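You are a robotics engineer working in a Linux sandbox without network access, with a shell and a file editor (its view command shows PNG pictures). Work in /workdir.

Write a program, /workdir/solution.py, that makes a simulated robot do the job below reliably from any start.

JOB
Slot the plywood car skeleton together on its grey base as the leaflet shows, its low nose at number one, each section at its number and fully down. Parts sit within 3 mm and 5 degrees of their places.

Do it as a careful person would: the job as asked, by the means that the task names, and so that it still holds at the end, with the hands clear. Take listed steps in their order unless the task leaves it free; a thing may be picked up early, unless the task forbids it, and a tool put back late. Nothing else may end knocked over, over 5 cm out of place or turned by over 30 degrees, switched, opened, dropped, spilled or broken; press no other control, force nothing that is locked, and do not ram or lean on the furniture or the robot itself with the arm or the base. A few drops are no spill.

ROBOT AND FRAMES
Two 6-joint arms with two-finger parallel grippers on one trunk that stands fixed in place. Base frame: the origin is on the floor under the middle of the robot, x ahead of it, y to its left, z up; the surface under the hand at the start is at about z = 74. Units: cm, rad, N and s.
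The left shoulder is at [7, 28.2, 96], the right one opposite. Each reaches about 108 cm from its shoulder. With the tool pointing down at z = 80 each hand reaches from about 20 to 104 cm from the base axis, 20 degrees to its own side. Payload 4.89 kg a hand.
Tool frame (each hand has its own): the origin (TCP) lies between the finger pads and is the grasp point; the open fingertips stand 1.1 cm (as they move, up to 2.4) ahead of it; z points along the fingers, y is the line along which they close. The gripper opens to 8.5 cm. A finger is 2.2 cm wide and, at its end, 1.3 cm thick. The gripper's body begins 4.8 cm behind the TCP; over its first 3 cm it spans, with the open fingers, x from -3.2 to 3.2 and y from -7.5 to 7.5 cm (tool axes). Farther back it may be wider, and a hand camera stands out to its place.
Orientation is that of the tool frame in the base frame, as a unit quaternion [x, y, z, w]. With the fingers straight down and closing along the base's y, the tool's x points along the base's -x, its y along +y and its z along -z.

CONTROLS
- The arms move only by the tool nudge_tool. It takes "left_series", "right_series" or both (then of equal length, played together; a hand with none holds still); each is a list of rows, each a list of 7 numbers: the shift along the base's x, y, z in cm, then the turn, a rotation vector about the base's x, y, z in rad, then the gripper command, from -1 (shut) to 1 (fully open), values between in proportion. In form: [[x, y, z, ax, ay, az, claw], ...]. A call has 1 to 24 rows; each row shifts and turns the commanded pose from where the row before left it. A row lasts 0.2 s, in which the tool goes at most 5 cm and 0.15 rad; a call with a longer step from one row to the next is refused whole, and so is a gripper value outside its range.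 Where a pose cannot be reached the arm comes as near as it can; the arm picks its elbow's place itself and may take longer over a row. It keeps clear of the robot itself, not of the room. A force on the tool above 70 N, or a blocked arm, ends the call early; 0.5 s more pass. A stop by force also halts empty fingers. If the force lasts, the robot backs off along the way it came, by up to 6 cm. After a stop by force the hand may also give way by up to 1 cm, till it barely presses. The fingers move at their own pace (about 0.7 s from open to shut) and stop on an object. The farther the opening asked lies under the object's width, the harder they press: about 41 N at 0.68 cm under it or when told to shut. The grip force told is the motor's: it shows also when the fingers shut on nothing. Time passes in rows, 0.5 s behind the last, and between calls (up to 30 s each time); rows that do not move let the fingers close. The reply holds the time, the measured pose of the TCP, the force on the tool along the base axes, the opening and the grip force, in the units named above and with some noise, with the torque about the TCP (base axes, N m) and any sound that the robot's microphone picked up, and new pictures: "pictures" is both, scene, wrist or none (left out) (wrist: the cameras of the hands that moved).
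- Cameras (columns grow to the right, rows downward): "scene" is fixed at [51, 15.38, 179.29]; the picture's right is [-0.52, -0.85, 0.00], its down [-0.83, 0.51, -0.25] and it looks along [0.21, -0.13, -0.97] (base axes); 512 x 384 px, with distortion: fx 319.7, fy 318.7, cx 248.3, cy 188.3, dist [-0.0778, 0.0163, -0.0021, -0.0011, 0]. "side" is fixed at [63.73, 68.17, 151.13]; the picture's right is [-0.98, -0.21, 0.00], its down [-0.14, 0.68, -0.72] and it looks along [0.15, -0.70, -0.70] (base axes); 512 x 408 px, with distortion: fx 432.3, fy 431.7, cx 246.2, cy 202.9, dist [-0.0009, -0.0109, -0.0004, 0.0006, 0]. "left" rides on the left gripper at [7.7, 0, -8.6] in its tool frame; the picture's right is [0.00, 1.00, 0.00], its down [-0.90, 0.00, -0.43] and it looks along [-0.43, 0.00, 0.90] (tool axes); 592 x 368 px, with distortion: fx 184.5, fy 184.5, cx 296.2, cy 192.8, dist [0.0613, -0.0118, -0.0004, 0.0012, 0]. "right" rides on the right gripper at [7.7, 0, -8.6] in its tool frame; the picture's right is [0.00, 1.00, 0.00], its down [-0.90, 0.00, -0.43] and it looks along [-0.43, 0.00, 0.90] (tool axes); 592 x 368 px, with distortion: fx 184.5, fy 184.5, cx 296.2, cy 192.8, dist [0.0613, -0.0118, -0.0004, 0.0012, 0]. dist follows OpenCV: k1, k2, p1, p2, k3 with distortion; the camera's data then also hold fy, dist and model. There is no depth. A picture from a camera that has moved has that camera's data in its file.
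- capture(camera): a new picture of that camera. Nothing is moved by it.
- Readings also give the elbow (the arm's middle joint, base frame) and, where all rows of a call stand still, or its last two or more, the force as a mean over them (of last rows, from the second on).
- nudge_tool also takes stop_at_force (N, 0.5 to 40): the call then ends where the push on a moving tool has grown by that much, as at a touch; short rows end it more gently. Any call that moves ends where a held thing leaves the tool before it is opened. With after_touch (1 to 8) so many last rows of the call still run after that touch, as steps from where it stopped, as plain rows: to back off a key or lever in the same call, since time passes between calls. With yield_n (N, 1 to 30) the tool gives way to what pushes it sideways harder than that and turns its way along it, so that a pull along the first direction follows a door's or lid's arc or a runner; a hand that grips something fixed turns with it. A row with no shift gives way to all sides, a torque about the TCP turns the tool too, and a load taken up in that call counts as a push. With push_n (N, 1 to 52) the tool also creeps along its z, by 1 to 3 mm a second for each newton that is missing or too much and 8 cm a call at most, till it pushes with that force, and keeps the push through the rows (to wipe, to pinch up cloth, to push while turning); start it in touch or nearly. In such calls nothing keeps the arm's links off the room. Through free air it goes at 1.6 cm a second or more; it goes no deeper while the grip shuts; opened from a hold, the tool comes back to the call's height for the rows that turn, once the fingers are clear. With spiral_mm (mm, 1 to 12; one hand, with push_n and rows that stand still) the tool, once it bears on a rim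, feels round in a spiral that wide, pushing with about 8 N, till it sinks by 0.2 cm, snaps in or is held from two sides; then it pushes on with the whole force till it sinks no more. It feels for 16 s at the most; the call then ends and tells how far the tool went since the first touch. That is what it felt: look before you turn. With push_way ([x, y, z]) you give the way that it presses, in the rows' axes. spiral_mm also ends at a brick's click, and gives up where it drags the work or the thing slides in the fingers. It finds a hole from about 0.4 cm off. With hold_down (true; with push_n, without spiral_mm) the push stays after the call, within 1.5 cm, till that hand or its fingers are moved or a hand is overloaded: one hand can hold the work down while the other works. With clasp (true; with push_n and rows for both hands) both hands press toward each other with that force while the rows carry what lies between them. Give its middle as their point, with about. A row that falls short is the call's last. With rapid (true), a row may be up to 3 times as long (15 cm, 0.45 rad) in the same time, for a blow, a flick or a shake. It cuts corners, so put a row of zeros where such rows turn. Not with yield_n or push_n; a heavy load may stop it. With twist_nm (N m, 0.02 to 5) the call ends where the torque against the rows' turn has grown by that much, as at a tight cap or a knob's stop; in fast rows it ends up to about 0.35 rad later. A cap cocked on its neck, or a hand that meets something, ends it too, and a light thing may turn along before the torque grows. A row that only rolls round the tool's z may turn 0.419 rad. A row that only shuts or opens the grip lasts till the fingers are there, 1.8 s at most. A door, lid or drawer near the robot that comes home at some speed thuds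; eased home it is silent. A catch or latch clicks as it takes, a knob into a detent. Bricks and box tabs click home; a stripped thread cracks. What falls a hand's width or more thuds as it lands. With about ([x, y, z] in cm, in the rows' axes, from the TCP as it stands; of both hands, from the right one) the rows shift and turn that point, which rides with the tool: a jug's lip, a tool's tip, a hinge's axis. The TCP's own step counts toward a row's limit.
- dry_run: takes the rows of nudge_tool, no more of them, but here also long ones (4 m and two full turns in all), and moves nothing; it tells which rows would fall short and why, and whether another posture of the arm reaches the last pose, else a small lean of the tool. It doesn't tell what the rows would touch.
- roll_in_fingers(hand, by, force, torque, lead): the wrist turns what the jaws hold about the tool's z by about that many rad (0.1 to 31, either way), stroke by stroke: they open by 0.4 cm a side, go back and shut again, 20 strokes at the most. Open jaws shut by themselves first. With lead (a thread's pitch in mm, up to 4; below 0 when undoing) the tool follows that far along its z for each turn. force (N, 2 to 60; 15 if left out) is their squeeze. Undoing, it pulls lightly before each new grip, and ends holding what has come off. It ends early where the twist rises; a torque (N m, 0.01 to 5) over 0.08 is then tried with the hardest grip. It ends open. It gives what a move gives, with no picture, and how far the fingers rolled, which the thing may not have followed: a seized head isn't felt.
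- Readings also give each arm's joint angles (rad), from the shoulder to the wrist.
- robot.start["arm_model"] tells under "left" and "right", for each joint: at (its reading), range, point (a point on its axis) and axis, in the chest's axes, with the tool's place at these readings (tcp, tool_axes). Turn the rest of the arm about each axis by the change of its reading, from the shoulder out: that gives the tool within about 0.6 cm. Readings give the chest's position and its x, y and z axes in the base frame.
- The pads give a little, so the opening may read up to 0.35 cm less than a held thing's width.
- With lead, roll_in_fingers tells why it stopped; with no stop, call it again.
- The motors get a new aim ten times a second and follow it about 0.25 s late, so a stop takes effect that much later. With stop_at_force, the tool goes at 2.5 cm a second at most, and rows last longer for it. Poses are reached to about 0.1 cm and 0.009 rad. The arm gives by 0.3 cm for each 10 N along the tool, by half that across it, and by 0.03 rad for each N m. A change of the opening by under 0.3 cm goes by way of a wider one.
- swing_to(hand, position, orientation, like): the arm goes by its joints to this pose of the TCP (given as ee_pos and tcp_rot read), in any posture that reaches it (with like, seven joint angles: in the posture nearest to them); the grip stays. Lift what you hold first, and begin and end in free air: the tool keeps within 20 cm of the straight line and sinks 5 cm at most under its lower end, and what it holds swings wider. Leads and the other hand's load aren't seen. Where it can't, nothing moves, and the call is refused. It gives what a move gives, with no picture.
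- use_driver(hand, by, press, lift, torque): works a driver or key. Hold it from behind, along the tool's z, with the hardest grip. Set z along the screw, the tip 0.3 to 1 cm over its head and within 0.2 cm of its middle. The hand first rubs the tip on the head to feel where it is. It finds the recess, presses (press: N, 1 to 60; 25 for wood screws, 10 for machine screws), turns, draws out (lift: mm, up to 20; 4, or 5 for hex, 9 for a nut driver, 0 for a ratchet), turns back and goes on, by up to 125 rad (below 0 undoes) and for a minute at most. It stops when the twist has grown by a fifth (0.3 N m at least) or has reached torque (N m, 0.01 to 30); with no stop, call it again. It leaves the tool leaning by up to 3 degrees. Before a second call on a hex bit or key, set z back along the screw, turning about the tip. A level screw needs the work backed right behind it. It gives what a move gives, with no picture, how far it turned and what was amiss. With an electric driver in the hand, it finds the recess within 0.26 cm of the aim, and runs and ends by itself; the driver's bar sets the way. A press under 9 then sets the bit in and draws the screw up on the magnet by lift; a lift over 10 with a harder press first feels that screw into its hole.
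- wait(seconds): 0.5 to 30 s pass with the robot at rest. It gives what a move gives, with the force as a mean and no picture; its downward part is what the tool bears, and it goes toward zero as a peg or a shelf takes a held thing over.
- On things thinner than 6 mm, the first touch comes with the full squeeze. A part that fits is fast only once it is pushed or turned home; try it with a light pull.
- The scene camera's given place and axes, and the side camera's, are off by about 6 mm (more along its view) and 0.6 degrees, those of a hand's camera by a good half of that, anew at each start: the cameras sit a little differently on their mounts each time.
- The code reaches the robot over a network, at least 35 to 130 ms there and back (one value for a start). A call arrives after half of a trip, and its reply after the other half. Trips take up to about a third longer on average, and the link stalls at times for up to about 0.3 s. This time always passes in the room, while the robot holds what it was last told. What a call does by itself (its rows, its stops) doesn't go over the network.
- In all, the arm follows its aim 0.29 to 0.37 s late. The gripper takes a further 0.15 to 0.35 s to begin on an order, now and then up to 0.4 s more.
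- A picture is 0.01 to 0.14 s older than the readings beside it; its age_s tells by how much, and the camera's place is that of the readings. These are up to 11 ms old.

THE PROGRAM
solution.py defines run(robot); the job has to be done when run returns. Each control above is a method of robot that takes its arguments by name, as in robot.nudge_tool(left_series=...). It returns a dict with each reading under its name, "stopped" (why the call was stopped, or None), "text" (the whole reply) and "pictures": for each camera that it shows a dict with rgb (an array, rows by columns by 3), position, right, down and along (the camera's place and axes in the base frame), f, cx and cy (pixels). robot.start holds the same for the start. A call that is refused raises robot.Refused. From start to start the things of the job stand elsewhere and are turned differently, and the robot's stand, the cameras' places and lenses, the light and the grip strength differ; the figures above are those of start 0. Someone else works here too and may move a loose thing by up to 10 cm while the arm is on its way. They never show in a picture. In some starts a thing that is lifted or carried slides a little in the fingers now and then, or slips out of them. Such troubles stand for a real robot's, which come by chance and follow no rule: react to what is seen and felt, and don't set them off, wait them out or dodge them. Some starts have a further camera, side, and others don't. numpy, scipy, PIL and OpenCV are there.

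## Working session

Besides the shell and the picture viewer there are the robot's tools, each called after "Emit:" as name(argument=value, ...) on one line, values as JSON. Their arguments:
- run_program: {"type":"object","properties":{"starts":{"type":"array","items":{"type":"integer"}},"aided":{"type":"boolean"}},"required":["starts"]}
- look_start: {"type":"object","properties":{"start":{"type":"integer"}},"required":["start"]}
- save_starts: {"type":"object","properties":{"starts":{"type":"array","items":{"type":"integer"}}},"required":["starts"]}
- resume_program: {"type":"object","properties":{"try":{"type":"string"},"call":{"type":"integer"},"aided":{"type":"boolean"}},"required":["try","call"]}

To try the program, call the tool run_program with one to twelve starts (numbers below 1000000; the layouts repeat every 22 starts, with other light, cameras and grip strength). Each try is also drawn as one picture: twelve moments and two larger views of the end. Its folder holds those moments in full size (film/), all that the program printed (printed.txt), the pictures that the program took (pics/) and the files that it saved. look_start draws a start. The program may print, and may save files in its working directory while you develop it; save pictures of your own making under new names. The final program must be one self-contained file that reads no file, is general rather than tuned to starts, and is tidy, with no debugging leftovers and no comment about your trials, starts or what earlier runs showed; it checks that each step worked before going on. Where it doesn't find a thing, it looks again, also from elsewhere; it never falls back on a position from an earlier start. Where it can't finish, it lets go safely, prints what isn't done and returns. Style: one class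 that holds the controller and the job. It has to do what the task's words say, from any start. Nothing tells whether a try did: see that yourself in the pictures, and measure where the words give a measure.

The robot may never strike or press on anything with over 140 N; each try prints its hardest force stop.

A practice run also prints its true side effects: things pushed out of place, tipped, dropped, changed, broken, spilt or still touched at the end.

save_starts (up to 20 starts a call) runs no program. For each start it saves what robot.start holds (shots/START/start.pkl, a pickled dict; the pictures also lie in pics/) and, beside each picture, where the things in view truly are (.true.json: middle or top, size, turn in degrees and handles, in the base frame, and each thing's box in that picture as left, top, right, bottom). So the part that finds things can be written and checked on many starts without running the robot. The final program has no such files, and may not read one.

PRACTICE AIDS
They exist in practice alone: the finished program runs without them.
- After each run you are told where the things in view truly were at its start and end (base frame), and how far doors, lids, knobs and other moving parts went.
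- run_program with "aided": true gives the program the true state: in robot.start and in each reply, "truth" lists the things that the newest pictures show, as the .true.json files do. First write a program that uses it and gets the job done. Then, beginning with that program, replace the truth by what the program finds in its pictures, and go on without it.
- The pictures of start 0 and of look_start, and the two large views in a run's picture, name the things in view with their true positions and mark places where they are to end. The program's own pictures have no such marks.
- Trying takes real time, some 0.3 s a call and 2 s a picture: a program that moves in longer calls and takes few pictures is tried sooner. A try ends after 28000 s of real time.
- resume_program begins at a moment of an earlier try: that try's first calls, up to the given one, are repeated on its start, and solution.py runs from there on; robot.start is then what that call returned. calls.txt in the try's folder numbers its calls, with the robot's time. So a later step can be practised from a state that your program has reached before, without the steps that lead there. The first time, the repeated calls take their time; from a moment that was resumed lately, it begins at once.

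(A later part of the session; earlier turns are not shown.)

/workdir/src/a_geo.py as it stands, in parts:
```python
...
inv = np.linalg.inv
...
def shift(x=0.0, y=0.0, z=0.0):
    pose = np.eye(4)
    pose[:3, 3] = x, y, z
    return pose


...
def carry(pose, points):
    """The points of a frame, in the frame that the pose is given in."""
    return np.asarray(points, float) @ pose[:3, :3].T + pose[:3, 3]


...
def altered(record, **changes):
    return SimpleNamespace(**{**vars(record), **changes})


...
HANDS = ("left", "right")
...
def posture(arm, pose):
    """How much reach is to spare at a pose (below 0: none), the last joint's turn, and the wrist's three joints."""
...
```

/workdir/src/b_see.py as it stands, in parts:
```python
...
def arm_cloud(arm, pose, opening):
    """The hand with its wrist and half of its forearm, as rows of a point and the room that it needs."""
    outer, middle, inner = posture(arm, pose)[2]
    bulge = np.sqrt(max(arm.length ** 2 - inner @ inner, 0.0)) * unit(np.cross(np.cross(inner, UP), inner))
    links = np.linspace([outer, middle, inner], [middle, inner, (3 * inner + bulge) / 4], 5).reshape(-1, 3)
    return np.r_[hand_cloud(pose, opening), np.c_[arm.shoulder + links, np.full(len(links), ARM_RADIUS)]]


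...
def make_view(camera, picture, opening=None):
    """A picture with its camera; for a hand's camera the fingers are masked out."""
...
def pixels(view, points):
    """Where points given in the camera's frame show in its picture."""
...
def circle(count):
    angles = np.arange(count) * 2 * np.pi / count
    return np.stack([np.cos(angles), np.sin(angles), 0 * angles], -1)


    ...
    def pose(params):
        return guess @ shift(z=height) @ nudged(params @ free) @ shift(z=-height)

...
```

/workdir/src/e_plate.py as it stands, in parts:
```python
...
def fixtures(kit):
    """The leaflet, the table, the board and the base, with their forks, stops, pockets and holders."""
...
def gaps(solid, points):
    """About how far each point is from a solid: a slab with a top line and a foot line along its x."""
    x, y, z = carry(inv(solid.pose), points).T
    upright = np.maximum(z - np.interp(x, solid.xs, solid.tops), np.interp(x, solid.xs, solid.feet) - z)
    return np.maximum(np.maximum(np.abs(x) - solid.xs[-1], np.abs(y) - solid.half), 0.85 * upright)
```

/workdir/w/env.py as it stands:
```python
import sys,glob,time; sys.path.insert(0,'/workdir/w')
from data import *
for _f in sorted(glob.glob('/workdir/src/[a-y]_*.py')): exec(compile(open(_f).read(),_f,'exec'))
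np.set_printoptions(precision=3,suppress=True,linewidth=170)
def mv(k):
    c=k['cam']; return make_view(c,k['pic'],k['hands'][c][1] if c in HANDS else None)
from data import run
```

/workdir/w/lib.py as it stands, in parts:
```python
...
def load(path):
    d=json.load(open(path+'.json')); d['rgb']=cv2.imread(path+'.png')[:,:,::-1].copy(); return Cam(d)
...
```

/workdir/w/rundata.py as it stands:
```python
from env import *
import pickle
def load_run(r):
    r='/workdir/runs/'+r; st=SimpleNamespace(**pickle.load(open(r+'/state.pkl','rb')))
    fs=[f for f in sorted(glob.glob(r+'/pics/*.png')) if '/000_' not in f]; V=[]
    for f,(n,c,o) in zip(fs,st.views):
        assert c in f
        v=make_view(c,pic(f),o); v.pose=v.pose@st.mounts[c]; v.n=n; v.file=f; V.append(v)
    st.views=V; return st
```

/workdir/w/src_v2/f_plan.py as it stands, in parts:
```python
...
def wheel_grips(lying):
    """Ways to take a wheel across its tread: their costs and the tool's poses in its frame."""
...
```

```bash
cd /workdir; sed -n 57,60p runs/016_start11/log.txt | cut -c1-220;  sed -n 95,130p runs/016_start11/log.txt | cut -c1-220; sed -n 160,168p runs/016_start11/log.txt | cut -c1-220; sed -n '269,283p;334,344p;395,405p;456,467p' runs/016_start11/log.txt | cut -c1-260
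```

```text
== find_wheels
   fit_wheel  share 1.0 moved [-0.43 -0.04  0.04] [-0.48  0.    3.05]  at [ 22.07 -24.04   1.54] x[1.0, 0.05, -0.0] y[-0.05, 1.0, -0.01] z[-0.0, 0.01, 1.0]
   fit_wheel  share 0.99 moved [ 0.02 -0.28 -0.01] [ 0.59  0.   -3.22]  at [  7.28 -26.06   1.49] x[0.31, 0.95, -0.0] y[-0.95, 0.31, 0.01] z[0.01, -0.0, 1.0]
   fit_wheel  share 1.0 moved [ 0.22 -0.49  0.  ] [ 0.12 -0.   11.88]  at [ -5.28 -21.49   1.5 ] x[0.98, 0.21, 0.0] y[-0.21, 0.98, 0.0] z[0.0, -0.0, 1.0]
== place_plate the near side profile
   plan_plate (1s) cost=1.7 width=0.4 gape=1.1 hand=right grip [-3.3   0.   11.54] [ 0.5   0.   -0.87]
#61 t113 L n15 d[-8.57 55.52  5.35] r0.878 g8.5  -> [-20.53  55.8   26.21] F[-1.1, -0.6, -1.1] T[0.0, 0.02, 0.01] o8.53 0.1N
#62 t115 R n6 d[16.74 -1.36  1.62] r0.524 g1.1  -> [20.76 -3.76 16.41] F[0.1, -0.3, 0.1] T[-0.02, -0.02, 0.01] o1.08 0.1N
#63 capture right
   fit_standing the near side profile share [0.89] moved [0.03 0.06 0.  ] [ 0.    0.   -0.38] misfit 0.08 at [20.55  0.06 -1.2 ] x[0.0, 1.0, 0.0] y[-1.0, 0.0, 0.0] z[0.0, 0.0, 1.0]
#64 t116 R n1 d[-0.21  0.51  0.04] r0.000 g1.1  -> [20.58 -3.13 16.4 ] F[-0.7, 0.0, -0.4] T[-0.01, 0.0, 0.04] o1.08 0.0N
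#65 t118 R n7 d[-0.02 -0.12 -3.26] r0.000 g1.1 {'stop_at_force': 5} -> [20.66 -3.06 13.02] F[-0.2, -0.1, -0.3] T[0.0, 0.02, -0.01] o1.08 0.0N
#66 t120 R n6 d[-0.1  -0.19 -2.68] r0.000 g1.1 {'stop_at_force': 5} -> [20.4  -3.24 10.52] F[0.8, 0.7, -1.0] T[-0.03, 0.01, -0.05] o1.08 0.1N
#67 t122 R n1 d[0. 0. 0.] r0.000 g0.0  -> [20.44 -3.25 10.52] F[0.6, 0.07, -0.01] T[0.02, -0.14, -0.05] o0.42 33.0N
#68 t124 R n6 d[0.  0.  2.8] r0.000 g0.0 {'stop_at_force': 15} -> [20.43 -3.34 13.25] F[-0.2, -0.7, -0.5] T[0.0, 0.0, 0.01] o0.42 33.6N
#69 t128 R n14 d[-22.43   0.09  12.27] r0.006 g0.0  -> [-1.95 -2.92 25.66] F[-0.5, -0.1, 0.0] T[0.0, 0.0, -0.02] o0.42 33.2N
#70 t132 L n15 d[  2.91 -55.79  -5.84] r0.879 g8.5  -> [-17.33  -0.31  20.11] F[-0.1, 0.2, -0.3] T[-0.02, -0.01, 0.01] o8.53 0.1N
#71 capture left
   fit_facing the near side profile share [0.88] moved [-0.1   0.    0.08] [ 0.    0.12 -0.  ] misfit 0.12 at [-2.    0.31 14.02] x[-0.0, 1.0, 0.0] y[-1.0, -0.0, 0.0] z[0.0, -0.0, 1.0]
     base in that view [0.97] [ 0.05 -0.01] -0.06
#72 t136 R n17 d[ 0.   -0.31 -8.12] r0.000 g0.0 {'stop_at_force': 5} -> [-2.01 -3.45 17.44] F[-0.7, 0.1, -0.6] T[-0.03, 0.0, -0.04] o0.42 33.3N
#73 t138 R n6 d[ 0.05  0.21 -2.71] r0.000 g0.0 {'stop_at_force': 5} -> [-1.9  -3.28 14.72] F[-0.2, 0.6, -0.2] T[-0.01, 0.01, 0.0] o0.42 33.1N
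#74 capture left
   fit_facing the near side profile share [0.75] moved [ 0.03 -0.    0.05] [ 0.   -0.34  0.  ] misfit 0.07 at [-1.94 -0.05  3.13] x[-0.0, 1.0, 0.0] y[-1.0, -0.0, 0.0] z[0.0, -0.0, 1.0]
     base in that view [0.97] [ 0.06 -0.02] -0.05
#75 t140 R n1 d[-0.06  0.05 -0.03] r0.000 g0.0  -> [-1.9  -3.18 14.71] F[-0.1, -0.1, -0.3] T[-0.03, -0.03, -0.03] o0.42 33.7N
#76 t141 R n1 d[-0.06 -0.05 -0.02] r0.000 g0.0  -> [-1.98 -3.27 14.73] F[0.7, 0.1, -0.6] T[-0.02, -0.01, -0.03] o0.42 33.3N
#77 t142 R n3 d[ 0.   0.  -0.3] r0.000 g0.0  -> [-2.   -3.24 14.42] F[0.16, 0.09, -0.45] T[-0.02, -0.04, -0.01] o0.42 32.9N
#78 t143 R n3 d[ 0.   0.  -0.3] r0.000 g0.0  -> [-2.09 -3.24 14.09] F[0.02, 0.23, -0.87] T[-0.05, 0.0, -0.01] o0.42 32.9N
#79 t145 R n3 d[ 0.   0.  -0.3] r0.000 g0.0  -> [-2.11 -3.27 13.73] F[0.18, 0.27, -0.84] T[0.02, 0.0, 0.01] o0.42 32.7N
#80 t146 R n3 d[ 0.   0.  -0.3] r0.000 g0.0  -> [-2.06 -3.26 13.41] F[-0.4, -0.02, -0.71] T[-0.01, 0.01, 0.01] o0.42 33.6N
#81 t148 R n3 d[ 0.    0.   -0.22] r0.000 g0.0  -> [-2.05 -3.27 13.2 ] F[-0.32, -0.11, -0.91] T[-0.04, -0.01, -0.02] o0.42 33.2N
#82 t150 R n5 d[ 0.12  0.04 -1.61] r0.000 g0.0 {'stop_at_force': 5} -> [-2.04 -3.25 11.7 ] F[-0.8, -0.9, 1.9] T[0.16, 0.07, 0.05] o0.42 33.5N
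#83 t151 R n1 d[0. 0. 0.] r0.000 g1.1  -> [-2.05 -3.13 11.63] F[-0.25, -0.83, 0.77] T[0.01, -0.02, -0.02] o1.08 0.1N
#84 t152 R n3 d[0. 0. 3.] r0.000 g1.1  -> [-1.9  -3.38 14.51] F[0.1, 1.2, 0.2] T[0.0, 0.01, 0.01] o1.08 0.1N
#85 capture left
#86 capture right
   fit_plate the near side profile share [0.72 0.73] moved [0.03 0.09 0.18] [-0.16 -0.08 -0.06] misfit 0.21 at [-2.09  0.03  0.18] x[0.0, 1.0, 0.0] y[-1.0, 0.0, -0.0] z[-0.0, -0.0, 1.0]
   fit_plate the near side profile share [0.72 0.73] moved [ 0.03  0.09 -0.72] [-0.16 -0.09 -0.07] misfit 0.73 at [-2.09  0.03  0.18] x[0.0, 1.0, 0.0] y[-1.0, 0.0, -0.0] z[-0.0, -0.0, 1.0]
   fit_plate the near side profile share [0.46 0.73] moved [ 0.18  0.1  -0.78] [-0.1 -1.7  0. ] misfit 0.82 at [-2.1   0.18  1.02] x[-0.0, 1.0, 0.03] y[-1.0, -0.0, -0.0] z[-0.0, -0.03, 1.0]
== find_wheels
   fit_wheel  share 1.0 moved [ 0.04  0.01 -0.01] [0.69 0.   0.76]  at [ 22.02 -24.09   1.53] x[1.0, 0.07, -0.0] y[-0.07, 1.0, 0.0] z[0.0, -0.0, 1.0]
   fit_wheel  share 0.97 moved [ 0.03 -0.01  0.05] [-0.22  0.   -0.06]  at [ -5.34 -21.53   1.55] x[0.98, 0.2, 0.0] y[-0.2, 0.98, -0.0] z[-0.0, 0.0, 1.0]
   fit_wheel  share 0.96 moved [ 0.03 -0.01  0.04] [-0.08 -0.   -0.54]  at [  7.2  -26.08   1.53] x[0.32, 0.95, -0.0] y[-0.95, 0.32, 0.01] z[0.01, -0.0, 1.0]
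   fit_wheel  share 1.0 moved [-0.48 -0.09  0.03] [0.22 0.   3.74]  at [ 22.02 -24.09   1.53] x[1.0, 0.07, 0.0] y[-0.07, 1.0, 0.0] z[0.0, -0.0, 1.0]
   fit_wheel  share 0.96 moved [-0.03 -0.22  0.03] [ 0.49 -0.   -3.81]  at [  7.2  -26.08   1.53] x[0.32, 0.95, -0.0] y[-0.95, 0.32, 0.01] z[0.01, -0.0, 1.0]
   fit_wheel  share 0.97 moved [-0.21  0.54  0.05] [-0.11  0.   -3.21]  at [ -5.34 -21.53   1.55] x[0.98, 0.2, 0.0] y[-0.2, 0.98, -0.0] z[-0.0, 0.0, 1.0]
   fit_wheel  share 0.92 moved [-0.48  0.05  0.1 ] [-0.42 -0.    0.49]  at [27.02 -8.6  -1.25] x[1.0, 0.0, 0.01] y[-0.01, 0.01, 1.0] z[-0.0, -1.0, 0.01]
== place_wheel the far front wheel
== place_wheel the near rear wheel
   plan_wheel (0s) hand=right kind=('right', np.True_, 11) grip [-0.    1.74  0.44] [ 0.   -0.77 -0.64]
#188 t340 R n3 d[0.   0.   7.86] r0.000 g6.3  -> [-5.46 10.4  15.37] F[0.4, 0.4, 0.9] T[0.03, 0.0, 0.04] o6.34 0.1N
#189 t345 R n24 d[ 32.04 -19.26   0.36] r2.652 g7.2  -> [26.76 -8.78 15.88] F[0.1, 0.3, 0.0] T[0.02, -0.01, 0.0] o7.2 0.0N
#190 t346 R n1 d[0. 0. 0.] r0.000 g7.2  -> [26.76 -8.78 15.87] F[0.0, -0.32, 0.09] T[0.01, 0.01, -0.03] o7.2 0.1N
#191 capture right
   fit_wheel  share 0.88 moved [-0.08  0.    0.01] [ 0.01 -0.   -0.  ]  at [26.97 -8.54 -1.25] x[0.5, -0.87, 0.01] y[-0.01, 0.01, 1.0] z[-0.87, -0.5, -0.0]
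#192 t351 R n21 d[ -0.18   0.02 -10.38] r0.000 g7.2 {'stop_at_force': 5} -> [26.53 -8.71  5.65] F[-0.7, -0.6, -0.8] T[-0.01, -0.03, 0.03] o7.2 0.1N
#193 capture right
   fit_wheel  share 0.93 moved [ 0.06 -0.    0.05] [ 0.04 -0.    0.01]  at [26.95 -8.62 -1.25] x[0.5, -0.87, 0.01] y[-0.01, 0.01, 1.0] z[-0.87, -0.5, -0.0]
#194 t353 R n5 d[ 0.03 -0.12 -2.36] r0.000 g7.2 {'stop_at_force': 5} -> [26.51 -8.85  3.37] F[-0.4, 0.0, -0.7] T[0.02, 0.02, 0.01] o7.2 0.0N
#195 t355 R n6 d[ 0.05  0.02 -2.88] r0.000 g7.2 {'stop_at_force': 5} -> [26.91 -8.91  2.1 ] F[0.3, 1.2, 0.3] T[0.04, 0.04, -0.02] o7.2 0.1N the right forearm leant on something, up to 60 N hardest press of base, trunk or arm so far: 60 N
#196 t356 R n2 d[0.  0.  2.8] r0.000 g7.2  -> [26.68 -8.94  3.31] F[-0.6, 0.3, -0.5] T[0.01, -0.01, -0.02] o7.2 0.0N the right forearm leant on something, up to 60 N hardest press of base, trunk or arm so far: 60 N
!! place_wheel RuntimeError('the fingers met something on their way down')
== place_wheel the near rear wheel
   plan_wheel (0s) hand=right kind=('right', np.True_, 11) grip [-0.    1.74  0.44] [ 0.   -0.77 -0.64]
#226 t431 R n24 d[ 2.76 -0.46 -5.31] r2.673 g7.2  -> [26.72 -9.22 15.72] F[0.8, -0.4, 0.2] T[-0.01, -0.01, -0.01] o7.2 0.0N hardest press of base, trunk or arm so far: 60 N
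#227 capture right
   fit_wheel  share 0.88 moved [-0.06  0.    0.04] [0.01 0.   0.01]  at [26.93 -8.57 -1.29] x[0.5, -0.87, 0.01] y[-0.01, 0.0, 1.0] z[-0.87, -0.5, -0.01]
#228 t436 R n21 d[ -0.19   0.42 -10.27] r0.000 g7.2 {'stop_at_force': 5} -> [26.58 -8.74  5.34] F[-0.3, 0.2, 0.3] T[0.02, -0.01, 0.0] o7.2 0.1N hardest press of base, trunk or arm so far: 60 N
#229 capture right
   fit_wheel  share 0.91 moved [ 0.06 -0.    0.04] [0.03 0.   0.01]  at [26.93 -8.65 -1.29] x[0.5, -0.87, 0.01] y[-0.01, 0.0, 1.0] z[-0.87, -0.5, -0.01]
#230 t438 R n5 d[-0.06 -0.13 -2.09] r0.000 g7.2 {'stop_at_force': 5} -> [26.56 -8.96  3.17] F[-0.6, -0.6, 0.2] T[0.01, -0.03, 0.0] o7.2 0.1N hardest press of base, trunk or arm so far: 60 N
#231 t440 R n6 d[-0.04  0.08 -2.72] r0.000 g7.2 {'stop_at_force': 5} -> [26.79 -8.73  2.38] F[-0.6, -0.1, 0.0] T[0.05, -0.03, -0.01] o7.2 0.1N the right forearm leant on something, up to 69 N hardest press of base, trunk or arm so far: 68 N
#232 t441 R n2 d[0.  0.  2.8] r0.000 g7.2  -> [26.42 -8.77  3.32] F[-0.2, 0.2, 0.3] T[0.0, 0.0, -0.01] o7.2 0.0N the right forearm leant on something, up to 69 N hardest press of base, trunk or arm so far: 69 N
!! place_wheel RuntimeError('the fingers met something on their way down')
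   plan_wheel (0s) hand=right kind=('right', np.True_, 11) grip [-0.    1.74  0.44] [ 0.   -0.77 -0.64]
#262 t515 R n24 d[ 2.49 -0.1  -5.41] r2.668 g7.2  -> [26.22 -8.81 15.8 ] F[-0.3, -0.1, -0.5] T[0.02, 0.04, 0.0] o7.21 0.1N hardest press of base, trunk or arm so far: 69 N
#263 capture right
   fit_wheel  share 0.89 moved [-0.04  0.    0.02] [ 0.01 -0.    0.01]  at [26.93 -8.59 -1.27] x[0.5, -0.87, 0.01] y[-0.01, 0.0, 1.0] z[-0.87, -0.5, -0.01]
#264 t520 R n21 d[  0.31   0.   -10.33] r0.000 g7.2 {'stop_at_force': 5} -> [26.61 -8.7   5.43] F[-0.5, 0.4, -0.2] T[-0.02, -0.03, -0.03] o7.21 0.0N hardest press of base, trunk or arm so far: 69 N
#265 capture right
   fit_wheel  share 0.93 moved [ 0.05 -0.    0.05] [0.03 0.   0.02]  at [26.91 -8.65 -1.27] x[0.5, -0.87, 0.01] y[-0.01, 0.0, 1.0] z[-0.87, -0.5, -0.01]
#266 t522 R n5 d[-0.09 -0.18 -2.15] r0.000 g7.2 {'stop_at_force': 5} -> [26.44 -8.98  3.31] F[-0.1, -0.5, -0.2] T[0.01, 0.0, -0.02] o7.21 0.1N hardest press of base, trunk or arm so far: 69 N
#267 t526 R n6 d[ 0.08  0.1  -2.83] r0.000 g7.2 {'stop_at_force': 5} -> [26.54 -9.34  3.22] F[-0.2, -0.3, 0.3] T[0.0, -0.01, 0.01] o7.21 0.2N the right forearm leant on something, up to 70 N hardest press of base, trunk or arm so far: 70 N stops so far: 1 stop
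#268 t528 L n1 d[0 0 0] r0.000 g4.2 {'seconds': 1.5} -> [-20.62  54.9   26.18] F[0.07, 0.08, 0.1] T[-0.01, 0.01, -0.01] o8.53 0.1N hardest press of base, trunk or arm so far: 70 N stops so far: 1
!! place_wheel RuntimeError('stopped in row 6 (right hand): the arm was blocked (forearm on something outside); the commanded pose is now the measured one')
   plan_wheel (0s) hand=right kind=('right', np.True_, 11) grip [-0.    1.74  0.44] [ 0.   -0.77 -0.64]
#298 t602 R n24 d[ 2.6   0.04 -5.2 ] r2.669 g7.2  -> [26.54 -8.7  15.5 ] F[-0.4, 0.2, -0.2] T[-0.03, -0.03, -0.02] o7.19 0.0N hardest press of base, trunk or arm so far: 70 N stops so far: 1
#299 capture right
   fit_wheel  share 0.88 moved [-0.07  0.    0.01] [ 0.01 -0.    0.  ]  at [26.91 -8.58 -1.27] x[0.5, -0.87, 0.01] y[-0.01, 0.0, 1.0] z[-0.87, -0.5, -0.01]
#300 t607 R n21 d[ -0.03  -0.09 -10.03] r0.000 g7.2 {'stop_at_force': 5} -> [26.64 -8.62  5.62] F[0.3, -0.2, 0.0] T[0.06, 0.02, -0.02] o7.19 0.1N hardest press of base, trunk or arm so far: 70 N stops so far: 1
#301 capture right
   fit_wheel  share 0.93 moved [ 0.06 -0.    0.06] [0.02 0.   0.01]  at [26.88 -8.67 -1.27] x[0.5, -0.87, 0.01] y[-0.01, 0.0, 1.0] z[-0.87, -0.5, -0.01]
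#302 t608 R n1 d[-0.15 -0.26 -0.15] r0.000 g7.2  -> [26.53 -8.84  5.41] F[0.0, -0.3, 0.3] T[0.02, -0.02, 0.0] o7.19 0.1N hardest press of base, trunk or arm so far: 70 N stops so far: 1
#303 t610 R n5 d[-0.05 -0.04 -2.14] r0.000 g7.2 {'stop_at_force': 5} -> [26.38 -9.07  3.18] F[0.0, 0.5, 0.2] T[0.01, -0.02, -0.02] o7.19 0.1N hardest press of base, trunk or arm so far: 70 N stops so far: 1
#304 t613 R n6 d[ 0.11  0.19 -2.71] r0.000 g7.2 {'stop_at_force': 5} -> [26.86 -9.38  3.29] F[0.1, 0.3, 0.4] T[0.01, 0.0, 0.02] o7.19 0.1N the right forearm leant on something, up to 71 N hardest press of base, trunk or arm so far: 71 N stops so far: 2 stopped
#305 t616 L n1 d[0 0 0] r0.000 g4.2 {'seconds': 1.5} -> [-20.17  55.39  25.93] F[-0.03, -0.08, 0.05] T[0.03, 0.0, 0.01] o8.53 0.1N hardest press of base, trunk or arm so far: 71 N stops so far: 2
!! place_wheel RuntimeError('stopped in row 6 (right hand): the arm was blocked (forearm on something outside); the commanded pose is now the measured one')
```

```bash
cd /workdir; python3 - <<'E'
import json,glob,numpy as np
for s in sorted(glob.glob('shots/*'),key=lambda x:int(x.split('/')[1])):
    th={}
    for f in glob.glob(s+'/**/*.true.json',recursive=True):
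        for t in json.load(open(f))['things']: th[(t['name'],tuple(t['centre']))]=t
    base=[t for t in th.values() if 'base' in t['name'] or 'grey' in t['name']]
    pr=[t for t in th.values() if 'profile' in t['name']]
    x0=min(p['centre'][0] for p in pr)-15.1; y0=pr[0]['centre'][1]
    print(s.split('/')[1], f'({x0:.0f},{y0:.1f})', ' '.join(f"({t['centre'][0]-x0:5.1f},{t['centre'][1]-y0:5.1f},{t['centre'][2]-76:4.1f} y{t['yaw']:4.0f} t{t['tilt']:2d})" for t in th.values() if 'wheel' in t['name']))
print({t['name'] for t in th.values()})
E
```

```text
0 (72,0.5) ( -6.5,-23.9, 1.5 y-131 t12) (  3.5,-36.3,-1.3 y 178 t90) ( 21.9,-26.5, 1.5 y  57 t13) ( 19.1,-35.7, 0.7 y  86 t 0)
1 (77,-4.5) ( 17.7,-36.7, 0.7 y  28 t 0) (  2.6,-36.2, 0.7 y-114 t 0) ( 23.1,-28.8, 1.5 y  74 t16) (  3.2,-22.5, 1.5 y 161 t13)
2 (72,0.5) ( -3.9,-36.1, 0.7 y-170 t 0) ( 22.1,-24.7, 1.5 y -50 t13) ( 14.4,-35.7, 0.7 y  90 t 0) (-10.1,-36.4, 0.7 y  65 t 0)
3 (72,-9.5) ( -7.6,-35.3, 0.7 y  24 t 0) ( 22.3,-23.5, 1.5 y -99 t23) ( 28.5, -1.8, 0.7 y-120 t 0) (  6.0,-22.7, 1.5 y-151 t13)
4 (72,10.5) ( 16.7,-27.7, 1.5 y -45 t13) ( 23.5,-29.1, 1.5 y-139 t 8) (  1.7,-35.3, 0.7 y-156 t 0) (  0.9,-22.9, 1.5 y  13 t 8)
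5 (72,0.5) ( -7.9,-35.6, 0.7 y 119 t 0) ( 22.7,-27.8, 1.5 y   9 t 9) ( 11.8,-36.4, 0.7 y-117 t 0) ( 16.0,-29.5, 1.5 y  50 t 8)
6 (72,5.5) ( -7.6,-23.5, 1.5 y  16 t 8) (  3.1,-35.6,-1.3 y -18 t90) ( 22.4,-27.4, 1.5 y -71 t21) ( 16.0,-24.7, 1.5 y  78 t17)
7 (72,-4.5) (  7.1,-35.8, 0.7 y -60 t 0) ( 30.2,-24.9, 0.7 y  91 t 0) ( -4.1,-34.8, 0.7 y-118 t 0) ( -1.6,-26.2, 1.5 y 149 t13)
8 (72,-4.5) (-12.0,-28.1, 0.7 y -78 t 0) (  7.3,-29.2, 1.5 y  -4 t 9) ( 30.3,-20.3,-1.3 y-106 t90) ( 18.1,  5.7, 1.5 y -92 t 7)
9 (72,0.5) ( -9.4,-23.9, 1.5 y -26 t 8) (  6.2,-23.5, 1.5 y 178 t 9) (  8.9,-36.9, 0.7 y -43 t 0) ( 25.5,-17.9, 0.7 y -78 t 0)
10 (72,0.5) ( 11.9,-16.4, 1.5 y-107 t16) ( -0.3,-23.2, 1.5 y -56 t12) ( 29.8,-19.8, 0.7 y-115 t 0) ( 19.8,-21.0, 1.5 y 104 t20)
11 (72,-9.5) ( 22.1,-24.1, 1.5 y   3 t 9) ( -5.3,-21.5, 1.5 y  12 t 8) (  7.2,-26.0, 1.5 y-109 t16) ( 24.1, -8.2, 1.5 y  76 t 8)
12 (72,0.5) ( 20.3,-36.1, 0.7 y   1 t 0) ( 10.3,-15.3, 1.5 y 103 t157) ( 21.9,-29.6, 1.5 y  46 t 6) ( -0.9,-35.8, 0.7 y  49 t 0)
13 (72,0.5) ( -2.8,-21.6, 1.5 y -16 t 9) ( 21.2,-35.1, 0.7 y-142 t 0) ( 12.0,-35.8, 0.7 y -96 t 0) (  8.1,-29.0, 1.5 y  68 t15)
14 (72,-9.5) ( -1.8,-33.8, 0.7 y  55 t 0) ( 30.6,-12.7, 0.7 y  40 t 0) (-12.2, -3.8, 0.7 y -88 t 0) ( 31.0,-22.6, 0.7 y   5 t 0)
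15 (72,-9.5) (  9.6,-28.8, 1.5 y 113 t10) ( -8.5,-36.4, 0.7 y -38 t 0) ( 26.4,-35.9, 0.7 y  43 t 0) (  0.2,-35.4, 0.7 y-130 t 0)
16 (72,0.5) ( -4.5,-30.0, 1.5 y  29 t13) ( 15.6,-35.7, 0.7 y 143 t 0) (  4.1,-22.7, 1.5 y  33 t 4) ( -2.6,-23.0, 1.5 y-145 t 8)
17 (72,-4.5) ( 26.2,-25.0, 0.7 y 116 t 0) (  0.4,-36.2, 0.7 y   0 t 0) ( 23.3,-34.5, 0.7 y 100 t 0) ( 17.0,-36.2, 0.7 y 120 t 0)
18 (72,5.5) ( 11.8,-14.0, 1.5 y  84 t25) ( -5.8,-34.8, 0.7 y 134 t 0) ( 12.0,-20.6, 1.5 y   7 t 9) ( 25.5,  4.1, 0.7 y -98 t 0)
19 (72,0.5) ( -7.8,-35.3, 0.7 y  16 t 0) (  0.7,-29.4, 1.5 y  89 t 7) ( 29.1,-28.5, 0.7 y -86 t 0) ( 10.6,-34.8, 0.7 y  26 t 0)
{'plywood section', 'grey skeleton base', 'plywood side profile', 'wooden wheel disc', 'skeleton project board'}
```

```bash
cd /workdir; sed -n '185,200p' runs/016_start11/calls.txt | cut -c1-200; cat > w/t_a2.py <<'E'
from rundata import *
st=SimpleNamespace(**pickle.load(open('/workdir/runs/016_start11/state.pkl','rb')))
kit=st.kit; arm=st.arms['right']; print(vars(arm)); print(kit)
W=np.eye(4); W[:3,0]=0.5,-0.866,0; W[:3,1]=0,0,1; W[:3,2]=-0.866,-0.5,0; W[:3,3]=26.95,-8.62,-1.25
grip=list(wheel_grips(True))[11][1]
P=kit@W@grip; print(inv(kit)@P)
sp,roll,j=posture(arm,P); print(sp,roll,carry(inv(kit),np.array(j)+arm.shoulder))
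c=arm_cloud(arm,P,7.2)[-15:]; print(carry(inv(kit),c[:,:3]))
for p in st.plates[:2]: print((gaps(altered(p,pose=kit@p.seats[0]),c[:,:3])-6).min())
for f in fixtures(kit)[:3]: print((gaps(f,c[:,:3])-6).min())
s=pickle.load(open('/workdir/shots/11/start.pkl','rb')); print(s['arm_model']['right'])
E
cd w; python3 t_a2.py
```

```text
185 336.3 s nudge_tool
186 337.7 s nudge_tool
187 337.8 s capture
188 339.5 s nudge_tool
189 345.1 s nudge_tool
190 346.1 s nudge_tool
191 346.2 s capture
192 351.3 s nudge_tool
193 351.4 s capture
194 353.2 s nudge_tool
195 355.3 s nudge_tool
196 356.5 s nudge_tool
197 358.1 s nudge_tool
198 363.5 s nudge_tool
199 363.7 s capture
200 366.4 s nudge_tool
{'shoulder': array([  5.99, -42.  ,  96.01]), 'offset': np.float64(13.395887999999998), 'length': np.float64(81.69945486850128), 'wrist': np.float64(9.994052), 'tool': np.float64(24.20400517153326), 'roll': 3.05433, 'branch': np.float64(-1.0)}
[[ 1.    -0.005  0.    72.602]
 [ 0.005  1.     0.    -9.214]
 [ 0.     0.     1.    76.013]
 [ 0.     0.     0.     1.   ]]
[[ 0.663  0.5    0.557 26.566]
 [ 0.383 -0.866  0.321 -8.842]
 [ 0.643  0.    -0.766  0.49 ]
 [ 0.     0.     0.     1.   ]]
7.323907291192029 2.7512323177201994 [[ 13.093 -16.621  19.031]
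 [  5.06  -16.867  13.09 ]
 [  5.471 -30.257  13.09 ]]
[[ 13.093 -16.621  19.031]
 [  5.06  -16.867  13.09 ]
 [  5.471 -30.257  13.09 ]
 [ 11.085 -16.682  17.546]
 [  5.163 -20.215  13.09 ]
 [  1.179 -30.389  15.853]
 [  9.076 -16.744  16.061]
 [  5.265 -23.562  13.09 ]
 [ -3.113 -30.52   18.616]
 [  7.068 -16.806  14.575]
 [  5.368 -26.909  13.09 ]
 [ -7.405 -30.652  21.379]
 [  5.06  -16.867  13.09 ]
 [  5.471 -30.257  13.09 ]
 [-11.697 -30.784  24.143]]
0.5719714001691676
0.8599046764177158
11.907142011707904
7.081691775303314
6.4016917753033145
{'at': [0.2042, 0.05917, 0.0, 1.74603, 1.80537, 1.57045, 0.20473], 'range': [[-2.96706, 2.96706], [-1.65806, 1.95477], [0.0, 0.0], [0.03491, 2.86234], [-1.15192, 4.76475], [-2.96706, 2.96706], [-3.05433, 3.05433]], 'point': [[6.0, -42.0, 0.0], [3.2, -28.49, 0.0], [3.2, -28.49, 0.0], [8.32, -40.81, 42.43], [45.65, -33.07, 33.33], [43.08, -20.64, 33.33], [52.87, -18.61, 23.33]], 'axis': [[0.0, 0.0, 1.0], [-0.2028, 0.9792, 0.0], [0.0, 0.0, 0.0], [-0.2028, 0.9792, 0.0], [0.2028, -0.9792, 0.0], [-0.9792, -0.2028, -0.0004], [0.0003, 0.0004, -1.0]], 'slides': [False, False, False, False, False, False, False], 'tcp': [52.88, -18.6, 9.13], 'tool_axes': [[-1.0, 0.0005, -0.0003], [0.0005, 1.0, 0.0004], [0.0003, 0.0004, -1.0]]}
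```

```bash
cd /workdir; cat > solution.py <<'E'
import numpy as np
def run(robot):
    s = robot.start
    print({k: s[k] for k in s if k.startswith('right_')})
    for c in ('scene', 'side', 'left', 'right'):
        try: robot.capture(camera=c)
        except Exception as e: print(c, e)
E
```

```text
(no output)
```

Emit:
resume_program(try="016_start11", call=195)

```text
start 11: the program ran to its end; ended at 354 s after 4 calls; force stops 0; side effects: bk spine0 is still touched; picture: runs/017_start11/film.png
truly, at the start (base frame, cm): wooden wheel disc middle [94.1, -33.6, 77.5], turned 3.0 degrees; wooden wheel disc middle [66.7, -31.0, 77.5], turned 12.0 degrees; wooden wheel disc middle [79.2, -35.5, 77.5], turned -109.0 degrees; wooden wheel disc middle [96.1, -17.7, 77.5], turned 76.0 degrees; plywood side profile middle [87.1, -9.5, 80.7], turned -90.0 degrees; plywood side profile middle [92.6, -9.5, 80.7], turned -90.0 degrees; plywood section middle [69.7, 19.5, 77.6], turned -90.0 degrees; plywood section middle [79.1, 19.5, 78.1], turned -90.0 degrees; plywood section middle [93.2, 19.5, 79.4], turned -90.0 degrees; plywood section middle [83.8, 19.5, 80.1], turned -90.0 degrees; plywood section middle [88.5, 19.5, 79.9], turned -90.0 degrees; plywood section middle [74.4, 19.5, 79.5], turned -90.0 degrees; plywood section middle [65.0, 19.5, 78.7], turned -90.0 degrees; grey skeleton base middle [72.0, -9.5, 76.7], turned -90.0 degrees; skeleton project board middle [79.1, -6.0, 75.7], turned -90.0 degrees
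truly, at the end (base frame, cm): wooden wheel disc middle [66.7, 1.0, 78.7], turned -90.0 degrees; wooden wheel disc middle [79.4, 1.0, 78.7], turned 90.0 degrees; wooden wheel disc middle [79.4, -20.1, 78.7], turned -90.0 degrees; wooden wheel disc middle [99.2, -18.1, 74.7], turned 100.0 degrees; plywood side profile middle [76.1, -9.5, 81.9], turned -90.0 degrees; plywood side profile middle [70.0, -9.5, 81.9], turned -90.0 degrees; plywood section middle [69.7, 19.5, 77.6], turned -90.0 degrees; plywood section middle [79.1, 19.5, 78.1], turned -90.0 degrees; plywood section middle [93.2, 19.5, 79.4], turned -90.0 degrees; plywood section middle [83.8, 19.5, 80.1], turned -90.0 degrees; plywood section middle [88.5, 19.5, 79.9], turned -90.0 degrees; plywood section middle [74.4, 19.5, 79.5], turned -90.0 degrees; plywood section middle [65.0, 19.5, 78.7], turned -90.0 degrees; car skeleton leaflet middle [112.1, -1.4, 87.3], turned -91.0 degrees; skeleton project board middle [79.1, -6.0, 75.7], turned -90.0 degrees; sealed clay carton middle [117.1, -36.5, 76.2], turned -93.0 degrees
{'right_ee_pos': [98.94, -18.28, 78.22], 'right_tcp_rot': [0.904, 0.245, 0.342, -0.081], 'right_wrist_force': [0.1, -0.5, -0.8], 'right_ft_torque': [0.0, 0.0, 0.04], 'right_opening': 7.21, 'right_grip_force': 0.0, 'right_joint angles': [0.033, 1.182, 0.0, 0.986, 2.827, 1.271, 2.747], 'right_elbow': [45.07, -40.06, 112.22]}
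```

```bash
cd /workdir; ls runs/017_start11/pics; cat > w/t_a3.py <<'E'
from rundata import *
st=SimpleNamespace(**pickle.load(open('/workdir/runs/016_start11/state.pkl','rb')))
arm=st.arms['right']
P=shift(98.94,-18.28,78.22); P[:3,:3]=Rotation.from_quat([0.904, 0.245, 0.342, -0.081]).as_matrix()
c=arm_cloud(arm,P,7.2)[-15:]; print(c[:,:3]-(72,-9.5,76))
ims=[]
for f in sorted(glob.glob('/workdir/runs/017_start11/pics/*.png'))[-4:]:
    cam=f.split('_')[-1][:-4]
    if cam=='right': continue
    v=make_view(cam,pic(f),8.5 if cam in HANDS else None); v.pose=v.pose@st.mounts.get(cam,np.eye(4))
    im=cv2.resize(v.image.astype(np.uint8),None,fx=2,fy=2,interpolation=cv2.INTER_CUBIC)
    for p in c[[0,1,2,14]]:
        l=carry(inv(v.pose),p[:3]); q=pixels(v,l)*2
        cv2.circle(im,tuple(int(x) for x in q),int(2*6*v.focal[0]/l[2]),(255,0,255),1)
    ims.append(im[:736,:1024])
cv2.imwrite('a.png',np.vstack(ims)[:,:,::-1])
E
cd w; python3 t_a3.py
```

```text
232_scene.json
232_scene.png
233_side.json
233_side.png
234_left.json
234_left.png
235_right.json
235_right.png
[[ 12.945 -16.375  20.449]
 [  5.076 -16.646  14.294]
 [  5.537 -30.034  14.294]
 [ 10.978 -16.443  18.91 ]
 [  5.191 -19.993  14.294]
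 [  1.259 -30.182  17.078]
 [  9.01  -16.511  17.372]
 [  5.306 -23.34   14.294]
 [ -3.019 -30.329  19.862]
 [  7.043 -16.578  15.833]
 [  5.422 -26.687  14.294]
 [ -7.297 -30.476  22.646]
 [  5.076 -16.646  14.294]
 [  5.537 -30.034  14.294]
 [-11.575 -30.624  25.43 ]]
```

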